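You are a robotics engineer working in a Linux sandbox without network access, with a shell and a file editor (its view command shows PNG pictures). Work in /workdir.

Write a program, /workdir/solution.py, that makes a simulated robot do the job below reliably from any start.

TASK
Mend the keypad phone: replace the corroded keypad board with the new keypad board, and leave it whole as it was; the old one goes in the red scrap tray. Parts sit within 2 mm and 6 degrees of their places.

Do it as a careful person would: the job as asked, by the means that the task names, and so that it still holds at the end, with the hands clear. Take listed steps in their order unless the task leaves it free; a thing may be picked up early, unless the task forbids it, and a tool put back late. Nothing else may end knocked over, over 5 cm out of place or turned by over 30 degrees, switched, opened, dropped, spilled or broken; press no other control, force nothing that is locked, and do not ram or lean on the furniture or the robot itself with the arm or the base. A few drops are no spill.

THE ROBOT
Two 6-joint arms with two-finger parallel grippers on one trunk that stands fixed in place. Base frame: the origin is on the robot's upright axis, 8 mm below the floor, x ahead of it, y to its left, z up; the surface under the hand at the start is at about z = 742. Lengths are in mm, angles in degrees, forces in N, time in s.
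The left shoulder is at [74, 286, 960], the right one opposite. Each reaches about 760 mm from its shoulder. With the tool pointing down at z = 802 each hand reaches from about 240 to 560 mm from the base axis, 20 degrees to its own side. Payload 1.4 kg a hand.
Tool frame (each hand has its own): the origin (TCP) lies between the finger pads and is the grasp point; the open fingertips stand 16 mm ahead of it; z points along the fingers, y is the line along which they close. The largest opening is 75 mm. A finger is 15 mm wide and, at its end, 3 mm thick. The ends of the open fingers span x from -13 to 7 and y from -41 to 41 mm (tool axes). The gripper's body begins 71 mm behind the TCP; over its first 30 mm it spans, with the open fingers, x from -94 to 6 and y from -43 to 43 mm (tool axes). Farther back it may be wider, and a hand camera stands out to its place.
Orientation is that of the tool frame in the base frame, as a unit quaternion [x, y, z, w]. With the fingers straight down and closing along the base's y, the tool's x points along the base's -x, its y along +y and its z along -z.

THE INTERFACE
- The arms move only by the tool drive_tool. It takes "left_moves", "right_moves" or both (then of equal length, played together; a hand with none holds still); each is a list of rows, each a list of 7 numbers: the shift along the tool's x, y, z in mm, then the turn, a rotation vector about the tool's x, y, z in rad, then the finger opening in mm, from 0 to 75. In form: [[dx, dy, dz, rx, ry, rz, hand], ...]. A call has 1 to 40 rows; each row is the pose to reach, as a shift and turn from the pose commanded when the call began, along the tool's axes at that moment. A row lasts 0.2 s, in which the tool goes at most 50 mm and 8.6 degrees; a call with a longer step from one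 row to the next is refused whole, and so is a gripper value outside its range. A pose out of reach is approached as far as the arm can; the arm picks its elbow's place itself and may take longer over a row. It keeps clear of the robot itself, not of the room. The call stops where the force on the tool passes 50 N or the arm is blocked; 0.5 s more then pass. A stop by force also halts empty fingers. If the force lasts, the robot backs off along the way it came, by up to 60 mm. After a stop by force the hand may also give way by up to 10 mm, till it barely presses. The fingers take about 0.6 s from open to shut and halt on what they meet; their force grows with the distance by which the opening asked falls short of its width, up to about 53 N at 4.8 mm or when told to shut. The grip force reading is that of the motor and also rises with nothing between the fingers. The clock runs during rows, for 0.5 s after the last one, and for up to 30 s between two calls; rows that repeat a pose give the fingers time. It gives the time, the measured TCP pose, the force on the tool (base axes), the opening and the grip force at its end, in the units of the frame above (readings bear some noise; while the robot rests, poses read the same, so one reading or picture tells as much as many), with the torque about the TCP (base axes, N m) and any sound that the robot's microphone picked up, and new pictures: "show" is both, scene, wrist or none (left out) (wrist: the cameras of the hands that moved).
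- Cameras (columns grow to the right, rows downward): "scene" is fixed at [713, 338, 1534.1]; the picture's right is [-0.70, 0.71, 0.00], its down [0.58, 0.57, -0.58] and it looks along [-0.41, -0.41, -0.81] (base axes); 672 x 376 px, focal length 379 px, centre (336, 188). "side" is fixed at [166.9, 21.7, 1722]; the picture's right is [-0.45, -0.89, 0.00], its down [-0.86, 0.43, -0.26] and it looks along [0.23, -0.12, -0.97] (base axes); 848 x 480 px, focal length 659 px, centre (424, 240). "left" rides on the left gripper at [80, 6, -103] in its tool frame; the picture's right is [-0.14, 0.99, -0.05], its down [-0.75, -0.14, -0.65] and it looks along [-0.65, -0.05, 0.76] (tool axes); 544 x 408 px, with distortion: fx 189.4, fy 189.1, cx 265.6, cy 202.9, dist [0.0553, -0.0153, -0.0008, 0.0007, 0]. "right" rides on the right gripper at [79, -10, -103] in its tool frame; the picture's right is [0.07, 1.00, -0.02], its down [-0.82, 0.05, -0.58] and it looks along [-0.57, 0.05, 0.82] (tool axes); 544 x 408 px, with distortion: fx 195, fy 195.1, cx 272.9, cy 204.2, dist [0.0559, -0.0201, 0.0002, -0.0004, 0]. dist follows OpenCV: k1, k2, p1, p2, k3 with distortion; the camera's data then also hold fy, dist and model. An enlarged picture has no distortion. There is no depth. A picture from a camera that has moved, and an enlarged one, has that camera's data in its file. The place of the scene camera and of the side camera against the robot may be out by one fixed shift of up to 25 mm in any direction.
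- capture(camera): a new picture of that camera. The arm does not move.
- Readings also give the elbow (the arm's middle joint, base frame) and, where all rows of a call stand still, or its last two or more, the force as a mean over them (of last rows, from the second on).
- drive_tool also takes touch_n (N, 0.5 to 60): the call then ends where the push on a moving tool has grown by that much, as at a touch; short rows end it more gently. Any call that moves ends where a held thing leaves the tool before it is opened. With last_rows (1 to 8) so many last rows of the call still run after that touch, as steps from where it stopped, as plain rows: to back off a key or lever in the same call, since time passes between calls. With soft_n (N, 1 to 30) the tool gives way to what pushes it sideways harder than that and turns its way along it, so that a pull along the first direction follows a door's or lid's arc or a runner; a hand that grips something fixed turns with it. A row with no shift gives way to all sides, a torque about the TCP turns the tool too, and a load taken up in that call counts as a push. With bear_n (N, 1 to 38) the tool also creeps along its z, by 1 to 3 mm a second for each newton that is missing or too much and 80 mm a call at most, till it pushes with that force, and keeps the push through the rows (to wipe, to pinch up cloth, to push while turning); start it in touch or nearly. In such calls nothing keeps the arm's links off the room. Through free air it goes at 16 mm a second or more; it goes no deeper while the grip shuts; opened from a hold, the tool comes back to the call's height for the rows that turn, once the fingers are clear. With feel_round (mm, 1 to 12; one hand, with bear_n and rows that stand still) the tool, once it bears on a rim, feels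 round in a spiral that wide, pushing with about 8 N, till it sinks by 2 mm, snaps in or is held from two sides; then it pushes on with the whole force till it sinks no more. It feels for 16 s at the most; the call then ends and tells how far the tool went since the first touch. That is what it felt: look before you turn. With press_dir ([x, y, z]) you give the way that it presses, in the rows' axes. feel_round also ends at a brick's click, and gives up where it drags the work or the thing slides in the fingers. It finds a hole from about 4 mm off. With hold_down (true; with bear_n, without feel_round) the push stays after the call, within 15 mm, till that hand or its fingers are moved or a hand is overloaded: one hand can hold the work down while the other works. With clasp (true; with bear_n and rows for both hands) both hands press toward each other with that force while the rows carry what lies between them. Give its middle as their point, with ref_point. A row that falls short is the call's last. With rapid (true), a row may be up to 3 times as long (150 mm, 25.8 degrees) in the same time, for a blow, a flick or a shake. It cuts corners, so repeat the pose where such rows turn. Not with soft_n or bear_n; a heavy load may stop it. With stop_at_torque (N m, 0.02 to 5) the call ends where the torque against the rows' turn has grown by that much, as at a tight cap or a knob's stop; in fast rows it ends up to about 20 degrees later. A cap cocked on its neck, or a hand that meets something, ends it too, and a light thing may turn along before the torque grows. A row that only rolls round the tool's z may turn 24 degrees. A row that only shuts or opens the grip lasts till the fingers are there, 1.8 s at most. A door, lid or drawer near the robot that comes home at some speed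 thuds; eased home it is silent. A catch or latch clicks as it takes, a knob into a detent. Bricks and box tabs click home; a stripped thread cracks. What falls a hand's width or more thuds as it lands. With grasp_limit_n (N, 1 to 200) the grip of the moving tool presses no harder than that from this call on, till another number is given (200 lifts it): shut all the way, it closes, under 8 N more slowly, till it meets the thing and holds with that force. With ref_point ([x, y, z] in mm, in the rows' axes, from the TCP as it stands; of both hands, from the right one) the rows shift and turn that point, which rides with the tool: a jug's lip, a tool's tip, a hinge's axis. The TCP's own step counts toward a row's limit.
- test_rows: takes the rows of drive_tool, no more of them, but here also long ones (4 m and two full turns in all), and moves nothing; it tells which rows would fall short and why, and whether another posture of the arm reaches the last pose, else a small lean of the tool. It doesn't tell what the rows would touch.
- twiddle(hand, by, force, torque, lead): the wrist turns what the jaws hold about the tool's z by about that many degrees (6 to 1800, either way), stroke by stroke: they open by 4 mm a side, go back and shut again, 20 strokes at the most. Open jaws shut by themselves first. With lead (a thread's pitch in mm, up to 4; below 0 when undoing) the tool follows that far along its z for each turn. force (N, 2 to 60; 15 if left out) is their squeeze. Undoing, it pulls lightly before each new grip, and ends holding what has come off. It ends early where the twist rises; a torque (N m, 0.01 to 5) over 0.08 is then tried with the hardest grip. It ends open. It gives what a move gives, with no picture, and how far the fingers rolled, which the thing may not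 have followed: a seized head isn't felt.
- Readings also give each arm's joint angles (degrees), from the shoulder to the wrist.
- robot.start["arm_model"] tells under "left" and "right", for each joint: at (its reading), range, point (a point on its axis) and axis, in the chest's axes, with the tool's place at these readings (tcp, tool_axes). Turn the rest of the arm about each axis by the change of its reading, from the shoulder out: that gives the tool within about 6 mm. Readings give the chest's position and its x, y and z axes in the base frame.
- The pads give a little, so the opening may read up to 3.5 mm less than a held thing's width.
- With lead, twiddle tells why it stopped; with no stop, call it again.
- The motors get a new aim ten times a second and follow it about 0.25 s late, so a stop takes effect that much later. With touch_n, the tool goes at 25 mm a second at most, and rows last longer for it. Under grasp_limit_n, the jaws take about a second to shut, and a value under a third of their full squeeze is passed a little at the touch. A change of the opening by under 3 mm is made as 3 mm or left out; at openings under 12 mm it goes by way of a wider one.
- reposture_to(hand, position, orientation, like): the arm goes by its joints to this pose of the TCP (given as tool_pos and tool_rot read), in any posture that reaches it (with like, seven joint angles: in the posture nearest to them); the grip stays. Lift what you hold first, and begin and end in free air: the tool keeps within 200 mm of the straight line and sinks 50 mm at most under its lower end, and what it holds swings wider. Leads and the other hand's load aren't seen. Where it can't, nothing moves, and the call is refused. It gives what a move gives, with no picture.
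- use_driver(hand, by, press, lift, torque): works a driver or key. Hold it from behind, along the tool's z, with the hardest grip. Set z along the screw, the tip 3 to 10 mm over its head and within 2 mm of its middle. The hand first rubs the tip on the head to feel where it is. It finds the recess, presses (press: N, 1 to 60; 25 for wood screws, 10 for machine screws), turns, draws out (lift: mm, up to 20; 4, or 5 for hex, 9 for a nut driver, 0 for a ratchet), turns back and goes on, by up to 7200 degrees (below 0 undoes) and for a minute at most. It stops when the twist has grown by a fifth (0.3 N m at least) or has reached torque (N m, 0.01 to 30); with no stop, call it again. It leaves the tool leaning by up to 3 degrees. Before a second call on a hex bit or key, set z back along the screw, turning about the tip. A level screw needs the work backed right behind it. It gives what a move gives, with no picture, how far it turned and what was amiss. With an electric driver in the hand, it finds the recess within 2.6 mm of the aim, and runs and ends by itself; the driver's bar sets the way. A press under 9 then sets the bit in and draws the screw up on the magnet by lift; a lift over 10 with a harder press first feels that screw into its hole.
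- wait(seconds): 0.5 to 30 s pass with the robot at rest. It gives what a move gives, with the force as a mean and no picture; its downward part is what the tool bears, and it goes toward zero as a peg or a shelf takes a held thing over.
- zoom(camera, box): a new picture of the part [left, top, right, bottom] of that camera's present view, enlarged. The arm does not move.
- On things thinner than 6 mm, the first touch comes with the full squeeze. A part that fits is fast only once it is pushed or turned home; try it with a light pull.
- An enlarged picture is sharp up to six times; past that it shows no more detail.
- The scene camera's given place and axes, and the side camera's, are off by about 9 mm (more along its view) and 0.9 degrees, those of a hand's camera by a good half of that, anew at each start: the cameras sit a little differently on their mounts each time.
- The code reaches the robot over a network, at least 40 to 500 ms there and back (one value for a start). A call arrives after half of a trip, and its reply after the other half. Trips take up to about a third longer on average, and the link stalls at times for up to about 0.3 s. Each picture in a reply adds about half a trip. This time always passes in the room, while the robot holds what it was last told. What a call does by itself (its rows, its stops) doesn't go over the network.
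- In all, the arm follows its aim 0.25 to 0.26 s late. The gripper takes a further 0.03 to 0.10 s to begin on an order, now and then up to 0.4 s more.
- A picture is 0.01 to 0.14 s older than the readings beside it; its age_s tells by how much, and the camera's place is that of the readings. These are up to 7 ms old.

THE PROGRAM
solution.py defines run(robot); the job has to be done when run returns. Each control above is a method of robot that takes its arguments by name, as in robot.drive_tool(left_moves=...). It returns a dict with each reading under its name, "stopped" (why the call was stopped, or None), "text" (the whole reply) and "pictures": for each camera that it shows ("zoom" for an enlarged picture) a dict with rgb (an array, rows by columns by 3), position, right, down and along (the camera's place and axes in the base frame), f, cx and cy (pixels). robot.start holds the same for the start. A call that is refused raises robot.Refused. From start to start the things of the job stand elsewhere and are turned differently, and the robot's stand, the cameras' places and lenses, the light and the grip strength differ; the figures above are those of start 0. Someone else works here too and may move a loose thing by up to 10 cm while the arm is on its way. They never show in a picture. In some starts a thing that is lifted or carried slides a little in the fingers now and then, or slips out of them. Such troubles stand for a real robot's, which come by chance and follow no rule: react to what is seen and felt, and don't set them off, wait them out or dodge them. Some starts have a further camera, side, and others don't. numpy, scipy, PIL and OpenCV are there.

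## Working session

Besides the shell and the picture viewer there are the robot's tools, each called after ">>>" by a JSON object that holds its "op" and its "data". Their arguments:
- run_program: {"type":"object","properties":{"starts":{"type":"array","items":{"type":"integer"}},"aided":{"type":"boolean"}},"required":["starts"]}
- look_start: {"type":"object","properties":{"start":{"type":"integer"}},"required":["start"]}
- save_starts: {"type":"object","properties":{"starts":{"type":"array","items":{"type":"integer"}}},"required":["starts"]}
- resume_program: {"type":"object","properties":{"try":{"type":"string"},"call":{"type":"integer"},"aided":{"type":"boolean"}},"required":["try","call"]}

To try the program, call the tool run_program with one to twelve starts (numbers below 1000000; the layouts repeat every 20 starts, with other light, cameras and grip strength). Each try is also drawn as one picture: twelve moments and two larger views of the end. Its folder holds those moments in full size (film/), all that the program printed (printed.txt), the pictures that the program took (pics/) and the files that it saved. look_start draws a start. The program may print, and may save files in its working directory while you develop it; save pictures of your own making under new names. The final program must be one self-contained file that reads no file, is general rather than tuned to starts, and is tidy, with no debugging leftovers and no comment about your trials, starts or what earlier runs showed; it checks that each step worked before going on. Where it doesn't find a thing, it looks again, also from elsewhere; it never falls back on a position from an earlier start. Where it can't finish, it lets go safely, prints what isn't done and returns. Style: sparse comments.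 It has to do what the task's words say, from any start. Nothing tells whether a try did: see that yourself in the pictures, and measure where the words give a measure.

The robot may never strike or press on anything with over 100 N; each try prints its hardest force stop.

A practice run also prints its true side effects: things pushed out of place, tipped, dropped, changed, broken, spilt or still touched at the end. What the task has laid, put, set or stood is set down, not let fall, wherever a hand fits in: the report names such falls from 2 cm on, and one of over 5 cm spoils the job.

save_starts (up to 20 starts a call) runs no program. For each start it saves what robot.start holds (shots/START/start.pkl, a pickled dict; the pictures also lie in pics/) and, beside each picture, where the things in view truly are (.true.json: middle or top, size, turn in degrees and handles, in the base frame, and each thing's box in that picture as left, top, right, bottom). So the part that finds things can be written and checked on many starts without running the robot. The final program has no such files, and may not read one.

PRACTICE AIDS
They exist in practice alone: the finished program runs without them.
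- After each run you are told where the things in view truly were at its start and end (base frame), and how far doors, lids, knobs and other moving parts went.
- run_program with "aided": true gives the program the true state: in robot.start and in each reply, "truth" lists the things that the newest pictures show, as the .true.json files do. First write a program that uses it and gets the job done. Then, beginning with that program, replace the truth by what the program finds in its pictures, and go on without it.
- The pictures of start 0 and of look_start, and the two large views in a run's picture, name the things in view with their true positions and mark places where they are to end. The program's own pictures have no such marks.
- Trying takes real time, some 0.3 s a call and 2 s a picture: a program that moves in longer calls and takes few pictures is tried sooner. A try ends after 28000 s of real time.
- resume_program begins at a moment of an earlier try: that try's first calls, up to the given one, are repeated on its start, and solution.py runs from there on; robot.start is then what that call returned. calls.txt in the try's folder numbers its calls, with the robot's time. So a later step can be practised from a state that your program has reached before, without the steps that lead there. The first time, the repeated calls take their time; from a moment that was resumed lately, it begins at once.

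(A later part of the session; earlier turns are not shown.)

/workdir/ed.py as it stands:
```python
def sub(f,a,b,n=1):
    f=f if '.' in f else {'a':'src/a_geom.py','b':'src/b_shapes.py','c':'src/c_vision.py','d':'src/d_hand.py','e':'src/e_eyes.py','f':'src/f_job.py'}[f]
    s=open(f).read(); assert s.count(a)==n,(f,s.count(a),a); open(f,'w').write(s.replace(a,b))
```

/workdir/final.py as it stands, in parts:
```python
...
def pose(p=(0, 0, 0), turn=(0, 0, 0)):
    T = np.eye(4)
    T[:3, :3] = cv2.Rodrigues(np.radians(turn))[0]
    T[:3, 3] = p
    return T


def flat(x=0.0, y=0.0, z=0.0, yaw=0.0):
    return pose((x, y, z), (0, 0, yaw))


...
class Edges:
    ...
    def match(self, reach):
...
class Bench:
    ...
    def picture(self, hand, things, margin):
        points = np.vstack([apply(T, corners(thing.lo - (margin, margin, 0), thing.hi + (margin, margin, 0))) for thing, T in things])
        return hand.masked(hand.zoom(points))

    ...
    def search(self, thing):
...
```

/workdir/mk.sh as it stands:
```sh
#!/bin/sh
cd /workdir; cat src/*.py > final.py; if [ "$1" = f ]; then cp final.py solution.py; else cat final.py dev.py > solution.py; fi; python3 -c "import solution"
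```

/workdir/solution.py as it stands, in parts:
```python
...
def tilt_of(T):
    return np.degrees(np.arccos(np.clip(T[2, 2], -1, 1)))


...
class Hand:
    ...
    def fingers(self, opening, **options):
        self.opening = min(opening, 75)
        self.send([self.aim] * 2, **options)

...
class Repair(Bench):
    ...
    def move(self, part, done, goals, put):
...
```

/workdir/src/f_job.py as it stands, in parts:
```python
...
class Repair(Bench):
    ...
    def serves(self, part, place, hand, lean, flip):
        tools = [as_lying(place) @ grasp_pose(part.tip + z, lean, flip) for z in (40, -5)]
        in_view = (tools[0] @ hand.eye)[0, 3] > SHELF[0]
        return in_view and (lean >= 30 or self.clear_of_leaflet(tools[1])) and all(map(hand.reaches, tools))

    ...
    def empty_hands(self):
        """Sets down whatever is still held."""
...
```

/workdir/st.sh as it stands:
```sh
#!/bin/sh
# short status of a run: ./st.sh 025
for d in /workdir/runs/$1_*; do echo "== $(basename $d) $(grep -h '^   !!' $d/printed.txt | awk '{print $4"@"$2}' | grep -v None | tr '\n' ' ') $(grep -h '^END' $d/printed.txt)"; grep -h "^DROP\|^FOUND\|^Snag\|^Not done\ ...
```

>>> {"op": "run_program", "data": {"starts": [4,7,11,15,18], "aided": true}}

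```text
start 4: the program ran to its end; ended at 765 s after 337 calls; force stops 0; side effects: none; picture: runs/053_start4/film.png
truly, at the start (base frame, mm): new keypad board middle [321.0, -403.0, 753.0], turned -95.0 degrees; grey rubber keypad middle [269.0, -70.0, 772.0], turned -95.0 degrees; small phone display middle [314.0, -74.0, 770.0], turned -95.0 degrees; black back shell middle [292.0, -72.0, 760.0], turned -95.0 degrees; orange front cover middle [292.0, -72.0, 767.0], turned -95.0 degrees; scrap top [400.0, 220.0, 747.0], turned -148.0 degrees; leaflet middle [516.0, -99.0, 870.0], turned -102.0 degrees; narrow board rest middle [327.0, -401.0, 748.0], turned -95.0 degrees; red scrap tray middle [400.0, 220.0, 755.0], turned -148.0 degrees
truly, at the end (base frame, mm): new keypad board middle [293.0, -72.0, 762.0], turned -95.0 degrees; white mid frame middle [293.0, -72.0, 766.0], turned -95.0 degrees; grey rubber keypad middle [270.0, -70.0, 772.0], turned -95.0 degrees; small phone display middle [314.0, -75.0, 770.0], turned -95.0 degrees; gold earpiece middle [342.0, -77.0, 770.0], turned -95.0 degrees; black back shell middle [292.0, -72.0, 760.0], turned -95.0 degrees; orange front cover middle [292.0, -72.0, 767.0], turned -96.0 degrees; corroded keypad board middle [404.0, 217.0, 749.0], turned -148.0 degrees; scrap top [402.0, 222.0, 747.0], turned -148.0 degrees; narrow board rest middle [327.0, -401.0, 748.0], turned -95.0 degrees; coiled cable middle [347.0, 634.0, 915.0]; red scrap tray middle [402.0, 222.0, 755.0], turned -148.0 degrees; bottom right small parts cabinet drawer middle [537.0, 644.0, 937.0], slid to 0.0 (shut 0.0, open 125.0); third right small parts cabinet drawer middle [537.0, 644.0, 1010.0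], slid to 0.0 (shut 0.0, open 125.0); leaflet middle [516.0, -99.0, 870.0], turned -102.0 degrees; second right small parts cabinet drawer middle [537.0, 644.0, 1083.0], slid to 0.0 (shut 0.0, open 125.0)
truly, parts that move: bottom right small parts cabinet drawer slides from 0 (shut) to 125 (open) mm: 0 at the start, 0 to 0 on the way, 0 at the end; third right small parts cabinet drawer slides from 0 (shut) to 125 (open) mm: 0 at the start, 0 to 0 on the way, 0 at the end; second right small parts cabinet drawer slides from 0 (shut) to 125 (open) mm: 0 at the start, 0 to 0 on the way, 0 at the end
0 t0.0) err [-0.9  1.  -2.6] [ 0.1 -0.2  0.2] short -2.6 F [-1.4  0.4 -0.7]  e118
END t 765 cpu 20
=========================================================================================================================================================================================================================================================================================================================================================================================================================================================================================================================================================================================================================================================================================================================================================================================================================================================================================================================================================================================================================================================================================================================================================================================================================================================================================================================================================================================================================================================================================================================================================================================================================================================================================================================================================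=======================================================================================================================================================================================================================================================================================================================================================================================================================================================================================================================================================================================================================================================================================================================================

start 7: the program ran to its end; ended at 713 s after 272 calls; force stops 0; side effects: none; picture: runs/053_start7/film.png
truly, at the start (base frame, mm): new keypad board middle [313.0, -505.0, 743.0], turned 113.0 degrees; grey rubber keypad middle [326.0, -189.0, 762.0], turned -102.0 degrees; small phone display middle [371.0, -199.0, 760.0], turned -102.0 degrees; black back shell middle [349.0, -194.0, 750.0], turned -102.0 degrees; orange front cover middle [349.0, -194.0, 756.0], turned -102.0 degrees; scrap top [511.0, 106.0, 737.0], turned -111.0 degrees; narrow board rest middle [315.0, -502.0, 737.0], turned -52.0 degrees; red scrap tray middle [511.0, 106.0, 745.0], turned -111.0 degrees; leaflet middle [598.0, -229.0, 866.0], turned -105.0 degrees
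truly, at the end (base frame, mm): new keypad board middle [349.0, -195.0, 751.0], turned -102.0 degrees; white mid frame middle [349.0, -194.0, 756.0], turned -102.0 degrees; grey rubber keypad middle [326.0, -190.0, 762.0], turned -103.0 degrees; small phone display middle [371.0, -200.0, 760.0], turned -102.0 degrees; gold earpiece middle [399.0, -205.0, 760.0], turned -102.0 degrees; black back shell middle [349.0, -194.0, 750.0], turned -102.0 degrees; orange front cover middle [349.0, -194.0, 756.0], turned -102.0 degrees; corroded keypad board middle [509.0, 107.0, 739.0], turned -111.0 degrees; scrap top [512.0, 107.0, 737.0], turned -111.0 degrees; narrow board rest middle [315.0, -502.0, 737.0], turned -52.0 degrees; coiled cable middle [443.0, 557.0, 904.0]; leaflet middle [598.0, -229.0, 866.0], turned -105.0 degrees; red scrap tray middle [512.0, 107.0, 745.0], turned -111.0 degrees; bottom right small parts cabinet drawer middle [679.0, 486.0, 927.0], slid to 0.0 (shut 0.0, open 125.0); top drawer middle [573.0, 658.0, 777.0], slid to 0.0 (shut 0.0, open 475.0); third right small parts cabinet drawer middle [679.0, 486.0, 1000.0], slid to 0.0 (shut 0.0, open 125.0)
truly, parts that move: bottom right small parts cabinet drawer slides from 0 (shut) to 125 (open) mm: 0 at the start, 0 to 0 on the way, 0 at the end; top drawer slides from 0 (shut) to 475 (open) mm: 0 at the start, 0 to 0 on the way, 0 at the end; third right small parts cabinet drawer slides from 0 (shut) to 125 (open) mm: 0 at the start, 0 to 0 on the way, 0 at the end
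0 t0.0) err [-0.9  2.6 -3.3] [-0.   0.4  0.3] short -3.3 F [ 0.1 -0.7 -1.3]  e120
END t 713 cpu 15
=============================================================================================================================================================================================================================================================================================================================================================================================================================================================================================================================================================================================================================================================================================================================================================================================================================================================================================================================================================================================================================================================================================================================================================================================================================================================================================================================================================================================================================================================================================================================================================================================================================================================================================================================================================================================================================================================================================================================================================================================================================================================================================================================================================================================================================================================================================================================================================================================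===================================================================================================

start 11: the program ran to its end; ended at 701 s after 256 calls; force stops 0; side effects: none; picture: runs/053_start11/film.png
truly, at the start (base frame, mm): new keypad board middle [490.0, -78.0, 752.0], turned -83.0 degrees; grey rubber keypad middle [342.0, 144.0, 772.0], turned -77.0 degrees; small phone display middle [386.0, 154.0, 770.0], turned -77.0 degrees; black back shell middle [365.0, 149.0, 759.0], turned -77.0 degrees; orange front cover middle [365.0, 149.0, 766.0], turned -77.0 degrees; scrap top [291.0, 457.0, 747.0], turned -76.0 degrees; red scrap tray middle [291.0, 457.0, 755.0], turned -76.0 degrees; narrow board rest middle [490.0, -79.0, 747.0], turned -105.0 degrees; leaflet middle [659.0, 212.0, 885.0], turned -76.0 degrees
truly, at the end (base frame, mm): new keypad board middle [364.0, 149.0, 761.0], turned -76.0 degrees; white mid frame middle [365.0, 149.0, 766.0], turned -76.0 degrees; grey rubber keypad middle [342.0, 144.0, 771.0], turned -76.0 degrees; small phone display middle [386.0, 155.0, 770.0], turned -76.0 degrees; gold earpiece middle [414.0, 161.0, 770.0], turned -76.0 degrees; black back shell middle [365.0, 149.0, 759.0], turned -77.0 degrees; orange front cover middle [365.0, 149.0, 766.0], turned -76.0 degrees; corroded keypad board middle [295.0, 460.0, 748.0], turned -76.0 degrees; scrap top [290.0, 458.0, 747.0], turned -76.0 degrees; red scrap tray middle [290.0, 458.0, 755.0], turned -76.0 degrees; privacy film pack middle [278.0, -570.0, 651.0], turned 13.0 degrees; screen glass pack middle [281.0, -601.0, 653.0], turned 12.0 degrees; earpiece pack middle [279.0, -634.0, 641.0], turned 13.0 degrees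; privacy film pack middle [306.0, -656.0, 644.0], turned 12.0 degrees; lens guard pack middle [307.0, -685.0, 643.0], turned 13.0 degrees; narrow board rest middle [490.0, -79.0, 747.0], turned -105.0 degrees
truly, parts that move: bottom right small parts cabinet drawer slides from 0 (shut) to 125 (open) mm: 0 at the start, 0 to 0 on the way, 0 at the end; third right small parts cabinet drawer slides from 0 (shut) to 125 (open) mm: 0 at the start, 0 to 0 on the way, 0 at the end
0 t0.0) err [-2.5 -1.6 -4.7] [-0.2  0.6 -0.5] short -4.7 F [-0.1 -1.3 -0.5]  e119
END t 700 cpu 29
=====================================================================================================================================================================================================================================================================================================================================================================================================================================================================================================================================================================================================================================================================================================================================================================================================================================================================================================================================================================================================================================================================================================================================================================================================================================================================================================================================================================================================================================================================================================================================================================================================================================================================================================================================================================================================================================================================================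===========================================================================================================================================================================================================================================================================================================================================================================================================================================================================================================================================================================================================

start 15: the program ran to its end; ended at 735 s after 295 calls; force stops 0; side effects: none; picture: runs/053_start15/film.png
truly, at the start (base frame, mm): new keypad board middle [461.0, -362.0, 745.0], turned 73.0 degrees; grey rubber keypad middle [335.0, -80.0, 763.0], turned -81.0 degrees; small phone display middle [379.0, -74.0, 761.0], turned -81.0 degrees; black back shell middle [358.0, -77.0, 751.0], turned -81.0 degrees; orange front cover middle [358.0, -77.0, 758.0], turned -81.0 degrees; scrap top [461.0, 296.0, 739.0], turned -55.0 degrees; narrow board rest middle [462.0, -364.0, 739.0], turned -82.0 degrees; leaflet middle [605.0, -35.0, 876.0], turned -81.0 degrees; red scrap tray middle [461.0, 296.0, 747.0], turned -55.0 degrees
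truly, at the end (base frame, mm): new keypad board middle [358.0, -77.0, 753.0], turned -82.0 degrees; white mid frame middle [358.0, -77.0, 758.0], turned -81.0 degrees; grey rubber keypad middle [335.0, -80.0, 763.0], turned -82.0 degrees; small phone display middle [379.0, -74.0, 761.0], turned -81.0 degrees; gold earpiece middle [406.0, -70.0, 761.0], turned -81.0 degrees; black back shell middle [358.0, -77.0, 751.0], turned -81.0 degrees; orange front cover middle [358.0, -77.0, 758.0], turned -81.0 degrees; corroded keypad board middle [459.0, 295.0, 741.0], turned -55.0 degrees; scrap top [461.0, 296.0, 739.0], turned -55.0 degrees; coiled cable middle [263.0, 684.0, 906.0]; narrow board rest middle [462.0, -363.0, 739.0], turned -83.0 degrees; red scrap tray middle [461.0, 296.0, 747.0], turned -55.0 degrees; bottom right small parts cabinet drawer middle [425.0, 676.0, 929.0], slid to 0.0 (shut 0.0, open 125.0); top drawer middle [266.0, 799.0, 779.0], slid to 0.0 (shut 0.0, open 475.0)
truly, parts that move: bottom right small parts cabinet drawer slides from 0 (shut) to 125 (open) mm: 0 at the start, 0 to 0 on the way, 0 at the end; top drawer slides from 0 (shut) to 475 (open) mm: 0 at the start, 0 to 0 on the way, 0 at the end
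y0.0 t0.0) err [ 0.3  1.2 -2.7] [0.2 0.6 0.3] short -2.6 F [ 0.3  1.1 -1.4]  e119
END t 735 cpu 17
=============================================================================================================================================================================================================================================================================================================================================================================================================================================================================================================================================================================================================================================================================================================================================================================================================================================================================================================================================================================================================================================================================================================================================================================================================================================================================================================================================================================================================================================================================================================================================================================================================================================================================================================================================================================================================================================================================================================================================================================================================================================================================================================================================================================================================================================================================================================================================================================================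===================================================================================================

start 18: the program ran to its end; ended at 809 s after 339 calls; force stops 0; side effects: none; picture: runs/053_start18/film.png
truly, at the start (base frame, mm): new keypad board middle [512.0, -342.0, 748.0], turned -92.0 degrees; grey rubber keypad middle [402.0, -7.0, 766.0], turned -88.0 degrees; small phone display middle [446.0, -6.0, 764.0], turned -88.0 degrees; black back shell middle [424.0, -6.0, 754.0], turned -88.0 degrees; orange front cover middle [424.0, -6.0, 760.0], turned -88.0 degrees; scrap top [419.0, 304.0, 742.0], turned -113.0 degrees; narrow board rest middle [509.0, -345.0, 742.0], turned -93.0 degrees; red scrap tray middle [419.0, 304.0, 750.0], turned -113.0 degrees; leaflet middle [695.0, 9.0, 873.0], turned -89.0 degrees
truly, at the end (base frame, mm): new keypad board middle [450.0, -89.0, 740.0], turned -97.0 degrees; white mid frame middle [326.0, 95.0, 741.0], turned -89.0 degrees; grey rubber keypad middle [304.0, 93.0, 746.0], turned -89.0 degrees; small phone display middle [347.0, 95.0, 745.0], turned -89.0 degrees; gold earpiece middle [374.0, 95.0, 745.0], turned -89.0 degrees; black back shell middle [424.0, -6.0, 754.0], turned -88.0 degrees; orange front cover middle [348.0, -139.0, 747.0], turned -78.0 degrees; corroded keypad board middle [421.0, 305.0, 744.0], turned -113.0 degrees; scrap top [419.0, 304.0, 742.0], turned -113.0 degrees; red scrap tray middle [419.0, 304.0, 750.0], turned -113.0 degrees; narrow board rest middle [509.0, -345.0, 742.0], turned -93.0 degrees; privacy film pack middle [195.0, -694.0, 648.0], turned 2.0 degrees; screen glass pack middle [191.0, -725.0, 649.0], turned 1.0 degrees
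0 t0.0) err [ 2.3 -1.1 -1.9] [ 0.3 -0.5 -0.1] short -1.9 F [ 0.9 -0.8 -0.8]  e120
END t 809 cpu 19
=============================================================================================================================================================================================================================================================================================================================================================================================================================================================================================================================================================================================================================================================================================================================================================================================================================================================================================================================================================================================================================================================================================================================================================================================================================================================================================================================================================================================================================================================================================================================================================================================================================================================================================================================================================================================================================================================================================================================================================================================================================================================================================================================================================================================================================================================================================================================================================================================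===================================================================================================
```

```bash
cd /workdir && ./st.sh 053 | cut -c1-100 | head -80
```

```text
== 053_start11 pop@148 snap@685  END t 700 cpu 29
      1 DROP front cover (-79.3,86.4,36.7 y0.5 t0.2) t 190
      1 FOUND front cover (-69.3,98.7,-5.2 y9.4 t0.8) v024
      1 DROP corroded board (-9.2,64.4,28.9 y0.2 t0.4) t 307
      1 FOUND corroded board (-3.6,62.9,5.9 y3.9 t12.2) v036
      1 DROP new board (2.5,-43.7,21.6 y-1.4 t2.0) t 444
      1 FOUND new board (14.4,-68.4,-2.8 y-6.4 t10.1) v047
      1 The phone is mended and the corroded board is in the scrap tray.
== 053_start15 pop@124 snap@722  END t 735 cpu 17
      1 DROP front cover (-45.3,78.3,34.0 y-0.1 t0.6) t 169
      1 FOUND front cover (-63.6,89.3,2.4 y10.0 t2.9) v021
      1 DROP corroded board (7.8,61.8,26.0 y4.5 t0.2) t 290
      1 FOUND corroded board (3.8,58.2,6.5 y7.4 t17.0) v031
      1 DROP new board (-6.9,-65.2,27.5 y16.5 t0.4) t 480
      1 FOUND new board (-5.6,-66.8,0.5 y15.8 t2.2) v050
      1 FOUND slid (-63.4,134.0,-8.7 y8.9 t0.8) True v073
      1 FOUND front cover (-52.9,100.2,-6.6 y5.8 t3.1) v074
      1 The phone is mended and the corroded board is in the scrap tray.
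== 053_start18 pop@114  END t 809 cpu 19
      1 DROP front cover (-73.5,-78.6,34.9 y-0.6 t0.3) t 159
      1 FOUND front cover (-78.2,-77.9,-4.3 y-2.4 t1.4) v020
      1 FOUND slid (-80.8,-125.5,-6.4 y11.8 t0.7) False v022
      1 FOUND front cover (-81.7,-127.6,-4.6 y11.9 t1.2) v023
      1 DROP corroded board (-4.8,40.2,28.7 y-3.0 t1.3) t 294
      1 FOUND corroded board (-3.7,50.0,-3.0 y-4.1 t17.8) v033
      1 DROP new board (13.1,-74.5,27.9 y-0.8 t0.6) t 403
      1 FOUND new board (10.7,-76.9,-5.8 y-5.5 t0.4) v044
      1 FOUND slid (73.5,-130.1,-6.9 y-5.8 t1.1) True v046
      1 FOUND new board (9.2,-76.3,-6.6 y-5.7 t1.4) v047
      1 FOUND slid (74.3,-130.6,-6.4 y-6.0 t1.4) True v049
      1 FOUND new board (8.9,-76.9,-6.6 y-5.6 t1.2) v050
      1 FOUND slid (63.1,-131.2,-6.4 y-5.7 t1.2) True v052
      1 FOUND new board (9.7,-77.5,-7.1 y-5.7 t1.1) v053
      1 FOUND slid (73.9,-130.1,-5.7 y-5.9 t1.4) True v055
      1 FOUND new board (9.7,-76.9,-7.0 y-5.7 t1.2) v056
      1 FOUND slid (73.6,-131.4,-6.8 y-5.8 t1.1) True v058
      1 FOUND new board (8.8,-76.0,-6.5 y-5.6 t1.3) v059
      1 FOUND slid (71.2,-142.3,-7.2 y-5.8 t0.9) True v061
      1 FOUND new board (10.1,-77.4,-6.3 y-5.8 t1.5) v062
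      1 FOUND slid (74.7,-132.1,-6.8 y-6.2 t1.1) True v064
      1 FOUND new board (12.4,-78.3,-6.1 y-6.5 t1.2) v065
      1 FOUND slid (66.0,-132.3,-8.4 y-6.6 t1.2) True v067
      1 FOUND new board (13.6,-78.6,-6.9 y-6.6 t1.0) v068
      1 FOUND slid (67.1,-131.1,-7.5 y-6.9 t1.3) True v070
      1 FOUND new board (14.0,-79.2,-6.9 y-6.7 t0.9) v071
      1 FOUND slid (68.5,-133.7,-7.1 y-7.0 t1.1) True v073
      1 FOUND new board (14.7,-79.3,-6.9 y-6.7 t1.0) v074
      1 FOUND slid (68.6,-133.5,-6.9 y-6.9 t1.3) True v076
      1 FOUND new board (15.1,-79.8,-6.7 y-6.7 t1.0) v077
      1 FOUND slid (80.0,-133.1,-8.0 y-6.8 t1.2) True v079
      1 FOUND new board (17.3,-80.5,-6.5 y-6.9 t0.9) v080
      1 FOUND slid (59.3,-132.3,-9.2 y-7.3 t1.0) True v082
      1 FOUND new board (21.4,-83.5,-6.7 y-8.0 t0.9) v083
      8 Snag: the new board doesn't get to its place.
      1 Not done: fitting the new board, putting the frame back, having the small parts in their pla
== 053_start4 pop@106 snap@752  END t 765 cpu 20
      1 DROP front cover (-9.0,91.7,36.9 y-0.1 t0.4) t 154
      1 FOUND front cover (-2.9,85.9,-11.4 y-1.0 t1.8) v021
      1 DROP corroded board (6.4,63.3,29.4 y-11.8 t0.4) t 280
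      1 FOUND corroded board (11.6,59.1,9.1 y-8.3 t10.1) v036
      1 DROP new board (-3.8,-46.7,35.7 y-0.1 t2.7) t 401
      1 FOUND new board (12.8,-62.0,-3.8 y1.0 t12.2) v049
      2 Snag: the fingers don't get down beside the new board.
      1 FOUND slid (-53.9,-98.8,3.2 y-1.1 t19.1) True v058
      1 FOUND new board (-35.8,-97.1,-2.8 y-21.4 t5.6) v060
      1 Snag: the mid frame isn't where it was.
      1 FOUND mid frame (-50.5,-150.2,-8.5 y-23.1 t1.0) v073
      1 FOUND slid (-7.7,126.9,-5.1 y-8.8 t0.5) False v089
      1 FOUND front cover (-1.6,127.6,-5.5 y-8.9 t0.8) v090
      1 The phone is mended and the corroded board is in the scrap tray.
== 053_start7 pop@129 snap@700  END t 713 cpu 15
      1 DROP front cover (-51.2,-78.9,37.0 y-1.3 t0.8) t 175
      1 FOUND front cover (-56.2,-88.3,-6.6 y-7.7 t0.8) v021
      1 DROP corroded board (11.9,92.1,29.4 y-3.0 t1.2) t 295
      1 FOUND corroded board (4.8,93.8,-0.7 y1.0 t8.3) v032
      1 DROP new board (6.8,-43.8,21.2 y-20.3 t1.2) t 435
      1 FOUND new board (4.4,-48.8,0.5 y-14.8 t12.8) v044
      2 Snag: the fingers don't get down beside the new board.
      1 FOUND slid (-65.5,-113.8,-5.0 y-1.2 t1.0) False v052
      1 FOUND new board (9.2,-38.3,4.3 y-12.4 t14.5) v054
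```

```bash
cd /workdir; cat > sl.py <<'EOF'
import glob,re,numpy as np
for d in sorted(glob.glob('runs/04[0-9]_*')+glob.glob('runs/05*_*')):
    L=open(d+'/printed.txt').read().split('\n')
    n=0
    for i,l in enumerate(L):
        m=re.match(r'> slide (.*?) +t \d',l)
        if not m or m[1] in('keypad','earpiece'): continue
        name=m[1]; P=[];g=None;after=[]
        for k in L[i+1:i+60]:
            if re.match(r'> (slide|pick)',k): break
            v=re.search(name+r' r \d+ q (\S+) .*\((\S+?),(\S+?),(\S+) y\S+ t(\S+)\)',k)
            if v and float(v[1])>.62: (P if g is None else after).append([float(x) for x in v.groups()[1:]])
            if k.startswith('    go') and ' to ' in k and g is None: g=k
        if g and P and after and n<3:
            n+=1
            t=[float(x) for x in re.search(r'\((\S+?),(\S+?),',g).groups()]
            print(d[5:],name[:9],'tilt',P[-1][3],'cmd',np.round(np.subtract(t,P[-1][:2])),'moved',np.round(np.subtract(after[-1][:2],P[-1][:2])),re.search(r'short.*\]',g)[0])
EOF
python3 sl.py
```

```text
040_start13 corroded  tilt 3.2 cmd [ 52. -45.] moved [ 4. -3.] short 5.4 F [-6.6  7.2  0.7]
040_start13 corroded  tilt 3.1 cmd [ 46. -45.] moved [ 6. -4.] short 4.9 F [-5.5  6.7  1.8]
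040_start13 corroded  tilt 2.9 cmd [ 76. -75.] moved [10. -5.] short 5.3 F [-8.9 11.   1.2]
040_start16 mid frame tilt 1.7 cmd [ 1. 30.] moved [-3. 21.] short 6.1 F [ 0.8 -1.1  2.9]
040_start19 mid frame tilt 0.4 cmd [ 1. 30.] moved [-4. 22.] short 3.5 F [ 0.8 -2.6  1.4]
040_start2 corroded  tilt 18.9 cmd [55. 26.] moved [11.  8.] short 6.3 F [-4.1 -2.1 -0.3]
040_start2 corroded  tilt 19.2 cmd [43. 21.] moved [13.  8.] short 6.2 F [-3.6 -3.3  0.7]
040_start4 corroded  tilt 14.4 cmd [ -8. -26.] moved [1. 1.] short 6.9 F [0.8 4.8 3.4]
040_start4 corroded  tilt 14.7 cmd [ 11. -26.] moved [-1. -2.] short 7.9 F [0.  4.  5.6]
040_start4 corroded  tilt 16.6 cmd [-34. -14.] moved [-7.  1.] short 10.5 F [3.5 2.7 6.3]
041_start2 front cov tilt 0.8 cmd [-30.  56.] moved [-18.  36.] short 7.9 F [ 1.1 -2.9  4.1]
041_start4 front cov tilt 0.3 cmd [ 7. 67.] moved [ 4. 45.] short 9.1 F [ 1.1 -2.9  4.5]
046_start1 corroded  tilt 0.1 cmd [ 21. -46.] moved [ 26. -47.] short 12.6 F [-3.5  1.5  5.2]
046_start1 corroded  tilt 0.2 cmd [ 34. -33.] moved [ 36. -41.] short 7.1 F [-3.8  1.3  1.1]
046_start1 corroded  tilt 0.2 cmd [ 42. -34.] moved [ 21. -10.] short 7.9 F [-2.9  1.7  0.7]
046_start12 corroded  tilt 2.2 cmd [-30. -56.] moved [-28. -57.] short 1.5 F [ 1.7 -0.2  0.2]
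046_start12 corroded  tilt 1.9 cmd [-18. -57.] moved [ 2. -1.] short 3.0 F [-2.1  0.8  0. ]
046_start12 corroded  tilt 2.7 cmd [-18. -57.] moved [ 3. -2.] short 2.0 F [-1.2  0.8  0.5]
046_start3 corroded  tilt 0.1 cmd [44. 44.] moved [15. 11.] short 5.5 F [-1.8 -0.4  1. ]
046_start6 mid frame tilt 0.2 cmd [-5. 67.] moved [-10.  67.] short 3.5 F [ 1.9 -1.7  2. ]
046_start8 mid frame tilt 0.3 cmd [ -5. -57.] moved [ -5. -46.] short 2.7 F [1.  2.  1.3]
052_start2 mid frame tilt 0.7 cmd [-6. 47.] moved [-2. 31.] short 8.6 F [ 1.7 -2.1  4.7]
052_start5 mid frame tilt 1.1 cmd [65. 53.] moved [-1. -0.] short 5.2 F [-2.8  1.9  0.1]
052_start5 mid frame tilt 1.2 cmd [64. 64.] moved [ 1. -0.] short 7.4 F [-2.6  1.3  0. ]
052_start5 front cov tilt 0.1 cmd [-18.  57.] moved [-4.  8.] short 6.0 F [-4.6 -4.3  1.7]
052_start6 mid frame tilt 0.2 cmd [-5. 67.] moved [-16.  67.] short 2.4 F [ 1.5 -2.2  3.3]
052_start8 corroded  tilt 2.8 cmd [-31. -46.] moved [-24. -34.] short 4.8 F [2.3 0.3 1. ]
052_start8 mid frame tilt 0.5 cmd [ -5. -57.] moved [ -2. -40.] short 8.7 F [2.4 3.2 5.7]
053_start15 front cov tilt 0.6 cmd [-36.  31.] moved [-4.  4.] short 3.3 F [-1.1 -2.7  1.2]
053_start18 front cov tilt 0.5 cmd [-21. -57.] moved [ -2. -50.] short -2.6 F [ 1.3  1.8 -1.3]
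053_start18 new board tilt 1.1 cmd [ 64. -53.] moved [ 0. -0.] short 5.4 F [-2.9 -0.5 -0.3]
053_start18 new board tilt 1.1 cmd [ 64. -53.] moved [-1. -1.] short 6.1 F [-3.5 -1.5 -0.1]
053_start4 new board tilt 17.5 cmd [-61. -67.] moved [-48. -54.] short 5.4 F [0.8 1.4 2.8]
053_start4 front cov tilt 0.4 cmd [-22.  48.] moved [ 5. 39.] short -2.9 F [ 0.2 -1.4 -1.6]
053_start7 front cov tilt 0.6 cmd [-34. -31.] moved [-17. -30.] short -1.5 F [ 2.1  0.  -0.6]
```

```bash
cd /workdir && cat > e_.py <<'EOF'
from ed import sub
sub('f','''{self.cover: (-16, 2),''','''{self.cover: (-19, 2),''')
sub('f','''hand.fingers(22)''','''hand.fingers(20)''')
sub('f','''if tilt_of(part.pose) < 6 else (6,):''','''if tilt_of(part.pose) < 6 and not self.obstacle(part) else (6,):''')
sub('f','''    def move(self, part, done, goals, put):
        while True:
''','''    def move(self, part, done, goals, put):
        obstacle = None
        while True:
''')
sub('f','''            obstacle = self.obstacle(part)
''','''            obstacle = None if obstacle else self.obstacle(part)  # a grasp is tried after each slide
''')
EOF
python3 e_.py && ./mk.sh && mkdir -p bak/src054 && cp src/*.py bak/src054/ && sed "s/^ZONE=.*/ZONE={'corroded board':(72,84,1),'new board':(70,80,1)}/" drop3.py >> solution.py && python3 -c "import solution"
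```

```text
(no output)
```

>>> {"op": "run_program", "data": {"starts": [18,7,9,13,17], "aided": true}}

```text
start 18: the program ran to its end; ended at 596 s after 247 calls; force stops 0; side effects: none; picture: runs/054_start18/film.png
truly, at the start (base frame, mm): new keypad board middle [512.0, -342.0, 748.0], turned -92.0 degrees; grey rubber keypad middle [402.0, -7.0, 766.0], turned -88.0 degrees; small phone display middle [446.0, -6.0, 764.0], turned -88.0 degrees; black back shell middle [424.0, -6.0, 754.0], turned -88.0 degrees; orange front cover middle [424.0, -6.0, 760.0], turned -88.0 degrees; scrap top [419.0, 304.0, 742.0], turned -113.0 degrees; narrow board rest middle [509.0, -345.0, 742.0], turned -93.0 degrees; red scrap tray middle [419.0, 304.0, 750.0], turned -113.0 degrees; leaflet middle [695.0, 9.0, 873.0], turned -89.0 degrees
truly, at the end (base frame, mm): new keypad board middle [425.0, -6.0, 756.0], turned -88.0 degrees; white mid frame middle [425.0, -6.0, 760.0], turned -88.0 degrees; grey rubber keypad middle [402.0, -8.0, 766.0], turned -88.0 degrees; small phone display middle [446.0, -6.0, 764.0], turned -88.0 degrees; gold earpiece middle [473.0, -5.0, 764.0], turned -88.0 degrees; black back shell middle [424.0, -6.0, 754.0], turned -88.0 degrees; orange front cover middle [424.0, -6.0, 760.0], turned -88.0 degrees; corroded keypad board middle [424.0, 306.0, 744.0], turned -113.0 degrees; scrap top [420.0, 308.0, 742.0], turned -112.0 degrees; red scrap tray middle [420.0, 308.0, 750.0], turned -112.0 degrees; narrow board rest middle [509.0, -345.0, 742.0], turned -93.0 degrees; privacy film pack middle [195.0, -694.0, 648.0], turned 2.0 degrees; screen glass pack middle [191.0, -725.0, 649.0], turned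 1.0 degrees
0 t0.0) err [-0.5  2.4 -4.9] [-0.3  0.4 -0.1] short -4.9 F [ 0.6  0.  -1.6]  e120
END t 596 cpu 14
================================================================================================================================================================================================================================================================================================================================================================================================================================================================================================================================================================================================================================================================================================================================================================================================================================================================================================================================================================================================================================================================================================================================================================================================================================================================================================================================================================================================================================================================================================================================================================================================================================================================================================================================================================================================================================================================================================================================================================================================================================================================================================================================================================================================================================================================================================================================================================================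================================================================================================================

start 7: the program ran to its end; ended at 855 s after 315 calls; force stops 0; side effects: none; picture: runs/054_start7/film.png
truly, at the start (base frame, mm): new keypad board middle [313.0, -505.0, 743.0], turned 113.0 degrees; grey rubber keypad middle [326.0, -189.0, 762.0], turned -102.0 degrees; small phone display middle [371.0, -199.0, 760.0], turned -102.0 degrees; black back shell middle [349.0, -194.0, 750.0], turned -102.0 degrees; orange front cover middle [349.0, -194.0, 756.0], turned -102.0 degrees; scrap top [511.0, 106.0, 737.0], turned -111.0 degrees; narrow board rest middle [315.0, -502.0, 737.0], turned -52.0 degrees; red scrap tray middle [511.0, 106.0, 745.0], turned -111.0 degrees; leaflet middle [598.0, -229.0, 866.0], turned -105.0 degrees
truly, at the end (base frame, mm): new keypad board middle [349.0, -195.0, 751.0], turned -102.0 degrees; white mid frame middle [350.0, -195.0, 756.0], turned -102.0 degrees; grey rubber keypad middle [327.0, -190.0, 762.0], turned -102.0 degrees; small phone display middle [372.0, -199.0, 760.0], turned -102.0 degrees; gold earpiece middle [399.0, -205.0, 760.0], turned -102.0 degrees; black back shell middle [349.0, -194.0, 750.0], turned -102.0 degrees; orange front cover middle [349.0, -194.0, 756.0], turned -102.0 degrees; corroded keypad board middle [511.0, 107.0, 739.0], turned -111.0 degrees; scrap top [511.0, 106.0, 737.0], turned -111.0 degrees; narrow board rest middle [315.0, -502.0, 737.0], turned -52.0 degrees; coiled cable middle [443.0, 557.0, 904.0]; leaflet middle [598.0, -229.0, 866.0], turned -105.0 degrees; red scrap tray middle [511.0, 106.0, 745.0], turned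 -111.0 degrees; bottom right small parts cabinet drawer middle [679.0, 486.0, 927.0], slid to 0.0 (shut 0.0, open 125.0); top drawer middle [573.0, 658.0, 777.0], slid to 0.0 (shut 0.0, open 475.0); third right small parts cabinet drawer middle [679.0, 486.0, 1000.0], slid to 0.0 (shut 0.0, open 125.0)
truly, parts that move: bottom right small parts cabinet drawer slides from 0 (shut) to 125 (open) mm: 0 at the start, 0 to 0 on the way, 0 at the end; top drawer slides from 0 (shut) to 475 (open) mm: 0 at the start, 0 to 0 on the way, 0 at the end; third right small parts cabinet drawer slides from 0 (shut) to 125 (open) mm: 0 at the start, 0 to 0 on the way, 0 at the end; second right small parts cabinet drawer slides from 0 (shut) to 125 (open) mm: 0 at the start, 0 to 0 on the way, 0 at the end
0 t0.0) err [-1.6  1.8 -4.3] [-0.2  0.6  0.5] short -4.3 F [ 0.4  0.3 -0.6]  e120
END t 854 cpu 18
===================================================================================================================================================================================================================================================================================================================================================================================================================================================================================================================================================================================================================================================================================================================================================================================================================================================================================================================================================================================================================================================================================================================================================================================================================================================================================================================================================================================================================================================================================================================================================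=============================================================================================================================================================================================================================================================================================================================================================================================================================================================================================================================================================================================================================================================================================================================================================================================================================================================================================================================================

start 9: the program ran to its end; ended at 630 s after 249 calls; force stops 0; side effects: none; picture: runs/054_start9/film.png
truly, at the start (base frame, mm): new keypad board middle [455.0, -394.0, 742.0], turned -100.0 degrees; grey rubber keypad middle [321.0, -40.0, 760.0], turned -104.0 degrees; small phone display middle [364.0, -51.0, 758.0], turned -104.0 degrees; black back shell middle [343.0, -46.0, 748.0], turned -104.0 degrees; orange front cover middle [343.0, -46.0, 754.0], turned -104.0 degrees; scrap top [483.0, 225.0, 736.0], turned -155.0 degrees; narrow board rest middle [452.0, -390.0, 736.0], turned -99.0 degrees; leaflet middle [634.0, -104.0, 866.0], turned -108.0 degrees; red scrap tray middle [483.0, 225.0, 744.0], turned -155.0 degrees
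truly, at the end (base frame, mm): new keypad board middle [343.0, -46.0, 750.0], turned -104.0 degrees; white mid frame middle [343.0, -46.0, 754.0], turned -104.0 degrees; grey rubber keypad middle [321.0, -41.0, 760.0], turned -105.0 degrees; small phone display middle [364.0, -51.0, 758.0], turned -104.0 degrees; gold earpiece middle [390.0, -58.0, 758.0], turned -104.0 degrees; black back shell middle [343.0, -46.0, 748.0], turned -104.0 degrees; orange front cover middle [343.0, -46.0, 754.0], turned -104.0 degrees; corroded keypad board middle [484.0, 228.0, 737.0], turned -155.0 degrees; scrap top [483.0, 225.0, 736.0], turned -155.0 degrees; narrow board rest middle [452.0, -390.0, 736.0], turned -99.0 degrees; red scrap tray middle [483.0, 225.0, 744.0], turned -155.0 degrees; coiled cable middle [556.0, 702.0, 903.0]
0 t0.0) err [-0.5  0.6 -5. ] [-0.1  0.3  0.3] short -5.0 F [ 0.2  0.3 -0.6]  e122
END t 630 cpu 15
====================================================================================================================================================================================================================================================================================================================================================================================================================================================================================================================================================================================================================================================================================================================================================================================================================================================================================================================================================================================================================================================================================================================================================================================================================================================================================================================================================================================================================================================================================================================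============================================================================================================================================================================================================================================================================================================================================================================================================================================================================================================================================================================================================================================================================================================================================================================================================================================================================================================================================================================

start 13: the program ran to its end; ended at 824 s after 344 calls; force stops 0; side effects: none; picture: runs/054_start13/film.png
truly, at the start (base frame, mm): new keypad board middle [335.0, -173.0, 748.0], turned -79.0 degrees; grey rubber keypad middle [284.0, 18.0, 766.0], turned -100.0 degrees; small phone display middle [327.0, 11.0, 764.0], turned -100.0 degrees; black back shell middle [306.0, 14.0, 755.0], turned -100.0 degrees; orange front cover middle [306.0, 14.0, 761.0], turned -100.0 degrees; scrap top [471.0, 310.0, 743.0], turned -92.0 degrees; narrow board rest middle [332.0, -175.0, 743.0], turned -53.0 degrees; leaflet middle [542.0, -31.0, 881.0], turned -100.0 degrees; red scrap tray middle [471.0, 310.0, 751.0], turned -92.0 degrees
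truly, at the end (base frame, mm): new keypad board middle [306.0, 14.0, 756.0], turned -100.0 degrees; white mid frame middle [306.0, 14.0, 761.0], turned -100.0 degrees; grey rubber keypad middle [284.0, 19.0, 766.0], turned -100.0 degrees; small phone display middle [327.0, 10.0, 764.0], turned -100.0 degrees; gold earpiece middle [353.0, 5.0, 764.0], turned -100.0 degrees; black back shell middle [306.0, 14.0, 755.0], turned -100.0 degrees; orange front cover middle [306.0, 14.0, 761.0], turned -101.0 degrees; corroded keypad board middle [465.0, 310.0, 744.0], turned -92.0 degrees; scrap top [470.0, 310.0, 743.0], turned -92.0 degrees; red scrap tray middle [470.0, 310.0, 751.0], turned -92.0 degrees; narrow board rest middle [332.0, -175.0, 743.0], turned -53.0 degrees
0 t0.0) err [ 0.1 -0.  -1.9] [-0.2  0.1  0.2] short -1.9 F [-0.8  0.2 -0.2]  e119
END t 824 cpu 48
==========================================================================================================================================================================================================================================================================================================================================================================================================================================================================================================================================================================================================================================================================================================================================================================================================================================================================================================================================================================================================================================================================================================================================================================================================================================================================================================================================================================================================================================================================================================================================================================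======================================================================================================================================================================================================================================================================================================================================================================================================================================================================================================================================================================================================================================================================================================================================================================================================================================================================================================================

start 17: the program ran to its end; ended at 760 s after 318 calls; force stops 0; side effects: none; picture: runs/054_start17/film.png
truly, at the start (base frame, mm): new keypad board middle [485.0, -228.0, 748.0], turned 92.0 degrees; grey rubber keypad middle [325.0, 56.0, 766.0], turned -78.0 degrees; small phone display middle [369.0, 65.0, 764.0], turned -78.0 degrees; black back shell middle [348.0, 61.0, 754.0], turned -78.0 degrees; orange front cover middle [348.0, 61.0, 761.0], turned -78.0 degrees; scrap top [348.0, 318.0, 742.0], turned -87.0 degrees; red scrap tray middle [348.0, 318.0, 750.0], turned -87.0 degrees; leaflet middle [629.0, 110.0, 868.0], turned -82.0 degrees; narrow board rest middle [487.0, -230.0, 742.0], turned -88.0 degrees
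truly, at the end (base frame, mm): new keypad board middle [348.0, 61.0, 756.0], turned -78.0 degrees; white mid frame middle [348.0, 61.0, 760.0], turned -78.0 degrees; grey rubber keypad middle [326.0, 56.0, 766.0], turned -78.0 degrees; small phone display middle [369.0, 65.0, 764.0], turned -78.0 degrees; gold earpiece middle [396.0, 71.0, 764.0], turned -78.0 degrees; black back shell middle [348.0, 61.0, 754.0], turned -78.0 degrees; orange front cover middle [348.0, 61.0, 761.0], turned -78.0 degrees; corroded keypad board middle [350.0, 319.0, 744.0], turned -87.0 degrees; scrap top [348.0, 318.0, 742.0], turned -88.0 degrees; red scrap tray middle [348.0, 318.0, 750.0], turned -88.0 degrees; narrow board rest middle [487.0, -230.0, 742.0], turned -88.0 degrees; privacy film pack middle [239.0, -655.0, 648.0], turned 11.0 degrees; screen glass pack middle [241.0, -687.0, 644.0], turned 11.0 degrees; earpiece pack middle [239.0, -719.0, 636.0], turned 11.0 degrees
0 t0.0) err [-1.8 -1.3 -4.4] [ 0.   0.5 -0.1] short -4.4 F [ 0.5  0.  -0.6]  e119
END t 760 cpu 65
==================================================================================================================================================================================================================================================================================================================================================================================================================================================================================================================================================================================================================================================================================================================================================================================================================================================================================================================================================================================================================================================================================================================================================================================================================================================================================================================================================================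==============================================================================================================================================================================================================================================================================================================================================================================================================================================================================================================================================================================================================================================================================================================================================================================================================================================================================================================================================================================================================================================================================================================================
```

```bash
cd /workdir && ./st.sh 054 | cut -c1-100 | head -70
```

```text
== 054_start13 pop@120 snap@812  END t 824 cpu 48
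      1 DROP corroded board (10.9,80.1,28.2 y2.1 t0.6) t 280
      1 FOUND corroded board (8.8,78.2,-0.2 y0.3 t22.4) v034
      1 Snag: the grip on the corroded board is 0.0 mm wide.
      1 Snag: the fingers don't get down beside the corroded board.
      1 FOUND slid (-27.5,141.1,-7.8 y0.6 t3.5) False v044
      1 FOUND corroded board (-1.2,113.0,-0.3 y0.6 t20.6) v047
      1 Snag: the left arm stopped in row 2 (left hand): the held thing left the tool; the commanded
      1 DROP new board (26.5,-71.6,32.2 y8.3 t0.7) t 541
      1 FOUND new board (11.2,-71.1,-4.6 y7.7 t1.2) v062
      1 FOUND slid (-18.5,-108.5,-7.5 y5.6 t0.1) False v065
      1 FOUND new board (-18.2,-107.6,-6.2 y5.8 t0.3) v067
      1 Snag: the front cover isn't where it was.
      1 FOUND front cover (-22.2,-310.6,-5.8 y0.7 t0.8) v094
      1 The phone is mended and the corroded board is in the scrap tray.
== 054_start17 pop@113 snap@744  END t 760 cpu 65
      1 FOUND new board (76.6,-316.5,-2.6 y170.6 t0.1) v012
      1 DROP corroded board (6.0,75.4,27.3 y-2.5 t0.4) t 256
      1 FOUND corroded board (7.0,72.6,3.5 y1.4 t31.1) v032
      2 Snag: the fingers don't get down beside the corroded board.
      1 FOUND slid (52.7,130.7,-0.9 y-0.5 t32.2) True v044
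      1 FOUND corroded board (46.1,133.5,-7.6 y-18.8 t2.7) v047
      1 DROP new board (-15.6,-77.0,24.7 y31.7 t0.6) t 523
      1 FOUND new board (-7.4,-86.6,0.1 y29.7 t1.7) v064
      1 Snag: the front cover isn't where it was.
      1 FOUND front cover (-59.3,162.0,-6.4 y37.9 t2.3) v089
      1 The phone is mended and the corroded board is in the scrap tray.
== 054_start18 pop@114 snap@580  END t 596 cpu 14
      1 DROP corroded board (-5.0,78.7,30.4 y-6.0 t0.4) t 271
      1 FOUND corroded board (-10.1,77.3,-3.1 y-6.0 t2.8) v031
      1 FOUND slid (-18.3,106.3,-8.3 y-5.6 t0.4) False v034
      1 FOUND corroded board (-18.7,105.5,-4.1 y-5.7 t2.3) v035
      1 DROP new board (13.5,-71.3,28.6 y-0.8 t0.4) t 402
      1 FOUND new board (8.3,-72.7,2.2 y-6.6 t10.2) v045
      1 The phone is mended and the corroded board is in the scrap tray.
== 054_start7 pop@138 snap@841  END t 854 cpu 18
      1 DROP corroded board (15.5,82.8,30.0 y-2.2 t0.4) t 307
      1 FOUND corroded board (8.3,80.5,-2.0 y5.6 t8.1) v032
      1 Snag: the grip on the corroded board is 0.0 mm wide.
      1 Snag: the grip on the corroded board is 0.4 mm wide.
      1 FOUND slid (-100.5,136.5,-7.9 y-5.5 t0.5) False v042
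      1 FOUND corroded board (-10.7,91.3,-6.8 y2.8 t5.6) v043
      1 Snag: the grip on the corroded board is 0.0 mm wide.
      1 DROP new board (8.8,-78.5,21.9 y-36.9 t1.0) t 609
      1 FOUND new board (19.2,-80.0,3.3 y-45.6 t19.0) v057
      1 The phone is mended and the corroded board is in the scrap tray.
== 054_start9 pop@122 snap@617  END t 630 cpu 15
      1 FOUND new board (192.1,-317.7,-2.3 y4.2 t0.8) v014
      1 DROP corroded board (3.0,79.8,29.8 y-13.9 t0.2) t 284
      1 FOUND corroded board (3.9,80.4,1.4 y-13.5 t1.7) v032
      1 DROP new board (3.0,-74.8,28.8 y1.0 t1.1) t 393
      1 FOUND new board (11.3,-61.8,-3.9 y-0.4 t12.0) v042
      1 The phone is mended and the corroded board is in the scrap tray.
```

```bash
cd /workdir; cat > e_.py <<'EOF'
from ed import sub
sub('f','''            except Trouble as trouble:
                print(f"Snag: {trouble}.")
                self.empty_hands()
                if not tries_left:
                    raise
''','''            except (Trouble, self.robot.Refused, np.linalg.LinAlgError) as trouble:
                print(f"Snag: {trouble}.")
                self.empty_hands()
                if not tries_left or self.moves_left < 0:
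                    raise Trouble from trouble
''')
sub('f','''                if grasp and any(self.serves(part, spot @ flat(yaw=-6), *g) and self.serves(part, spot @ flat(yaw=6), *g) for g in gives[:n]):''',
'''                if grasp and any(all(self.serves(part, spot @ flat(yaw=yaw), *g) for yaw in (-6, 6)) for g in gives[:n]):''')
sub('e','''            yield self.picture(hand, [(thing, last)], 60), [last @ flat(x, y, 0, yaw) @ pose(turn=(roll, 0, 0)) for x, y, yaw, roll in shifts]
''','''            poses = [last @ flat(x, y, 0, yaw) @ pose(turn=(roll, 0, 0)) for x, y, yaw, roll in shifts]
            yield self.picture(hand, [(thing, last)], 60), poses
''')
EOF
grep -q LinAlgError src/f_job.py || python3 e_.py; ./mk.sh f && mkdir -p bak/src055 && cp src/*.py bak/src055/; (python3 -m pyflakes solution.py 2>&1 | head); python3 - <<'EOF'
import ast,re,collections
src=open('/workdir/solution.py').read(); t=ast.parse(src)
defs=[n.name for n in ast.walk(t) if isinstance(n,(ast.FunctionDef,ast.ClassDef))]+[x.id for n in t.body if isinstance(n,ast.Assign) for x in n.targets]+[a.asname or a.name for n in t.body if isinstance(n,(ast.Import,ast.ImportFrom)) for a in n.names]
w=collections.Counter(re.findall(r'\w+',src)); print('unused:',[d for d in defs if w[d]<2])
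st={n.attr for n in ast.walk(t) if isinstance(n,ast.Attribute) and isinstance(n.ctx,ast.Store)}; ld={n.attr for n in ast.walk(t) if isinstance(n,ast.Attribute) and isinstance(n.ctx,ast.Load)}; print('attrs never read:',st-ld)
print('lines',src.count('\n'),'longest',max(map(len,src.split('\n'))))
EOF
grep -n "truth\|open(\|pickle\|imwrite\|print(" solution.py; grep -n "#" solution.py | grep -v -- "# ---" | cut -c1-150; timeout 400 python3 mock.py 1 move 2>&1 | cut -c1-14 | tr '\n' ' '; ./mk.sh f; cmp solution.py final.py && md5sum solution.py
```

```text
python3.13: No module named pyflakes
unused: []
attrs never read: set()
lines 1419 longest 137
1391:                print(f"Snag: {trouble}.")
1410:            print("The phone is mended and the corroded board is in the scrap tray.")
1412:            print("Not done: " + ", ".join(step[0] for step in steps) + ".")
96:# A shape is a table of edge points: place, tangent, outward normal, height of the wall below, tone.
97:# A tone weighs log R, G, B and strong redness so that the inside of the edge scores higher than the outside.
98:# Sizes are nominal, x points to the display end; the true scale is measured at run time.
422:SHELF = (168, 855)  # front and top of the robot's own platform
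424:STIFFNESS = np.array([80, 80, 80, 10, 10, 10]) * 1000.0  # N mm / rad
425:# Swinging the command to and fro across each joint's friction lets the joint creep to the middle.
453:        self.limits[2, 0] = 32  # the elbow stays bent
638:PLATE = 8        # thickness of the holder's plate
639:SURE = 0.62      # share of edge points that a fit needs
640:ROOM = (10, 18)  # free margin round a thing: at its ends, and at its sides for the fingers
660:        self.table = 740.0  # a rough figure until the holder has been seen
792:            if not self.track(hand, pic, hand.held) and hand.held is not self.keypad:  # a grip squashes its keys
980:# Ways for both hands to be at the phone with 1 to 2 cm between them: the lean of the hand that
981:# pulls the cover, then the direction, lean and roll of the hand that holds the phone down.
984:HOLD_DOWN = np.array([2.5, 0, -14])  # N
1080:            stroke = pose(shift + 12 * shift / np.linalg.norm(shift))  # the soft arm trails its command
1329:            obstacle = None if obstacle else self.obstacle(part)  # a grasp is tried after each slide
087353b8b8a13aa130b0482d60b181dd  solution.py
```

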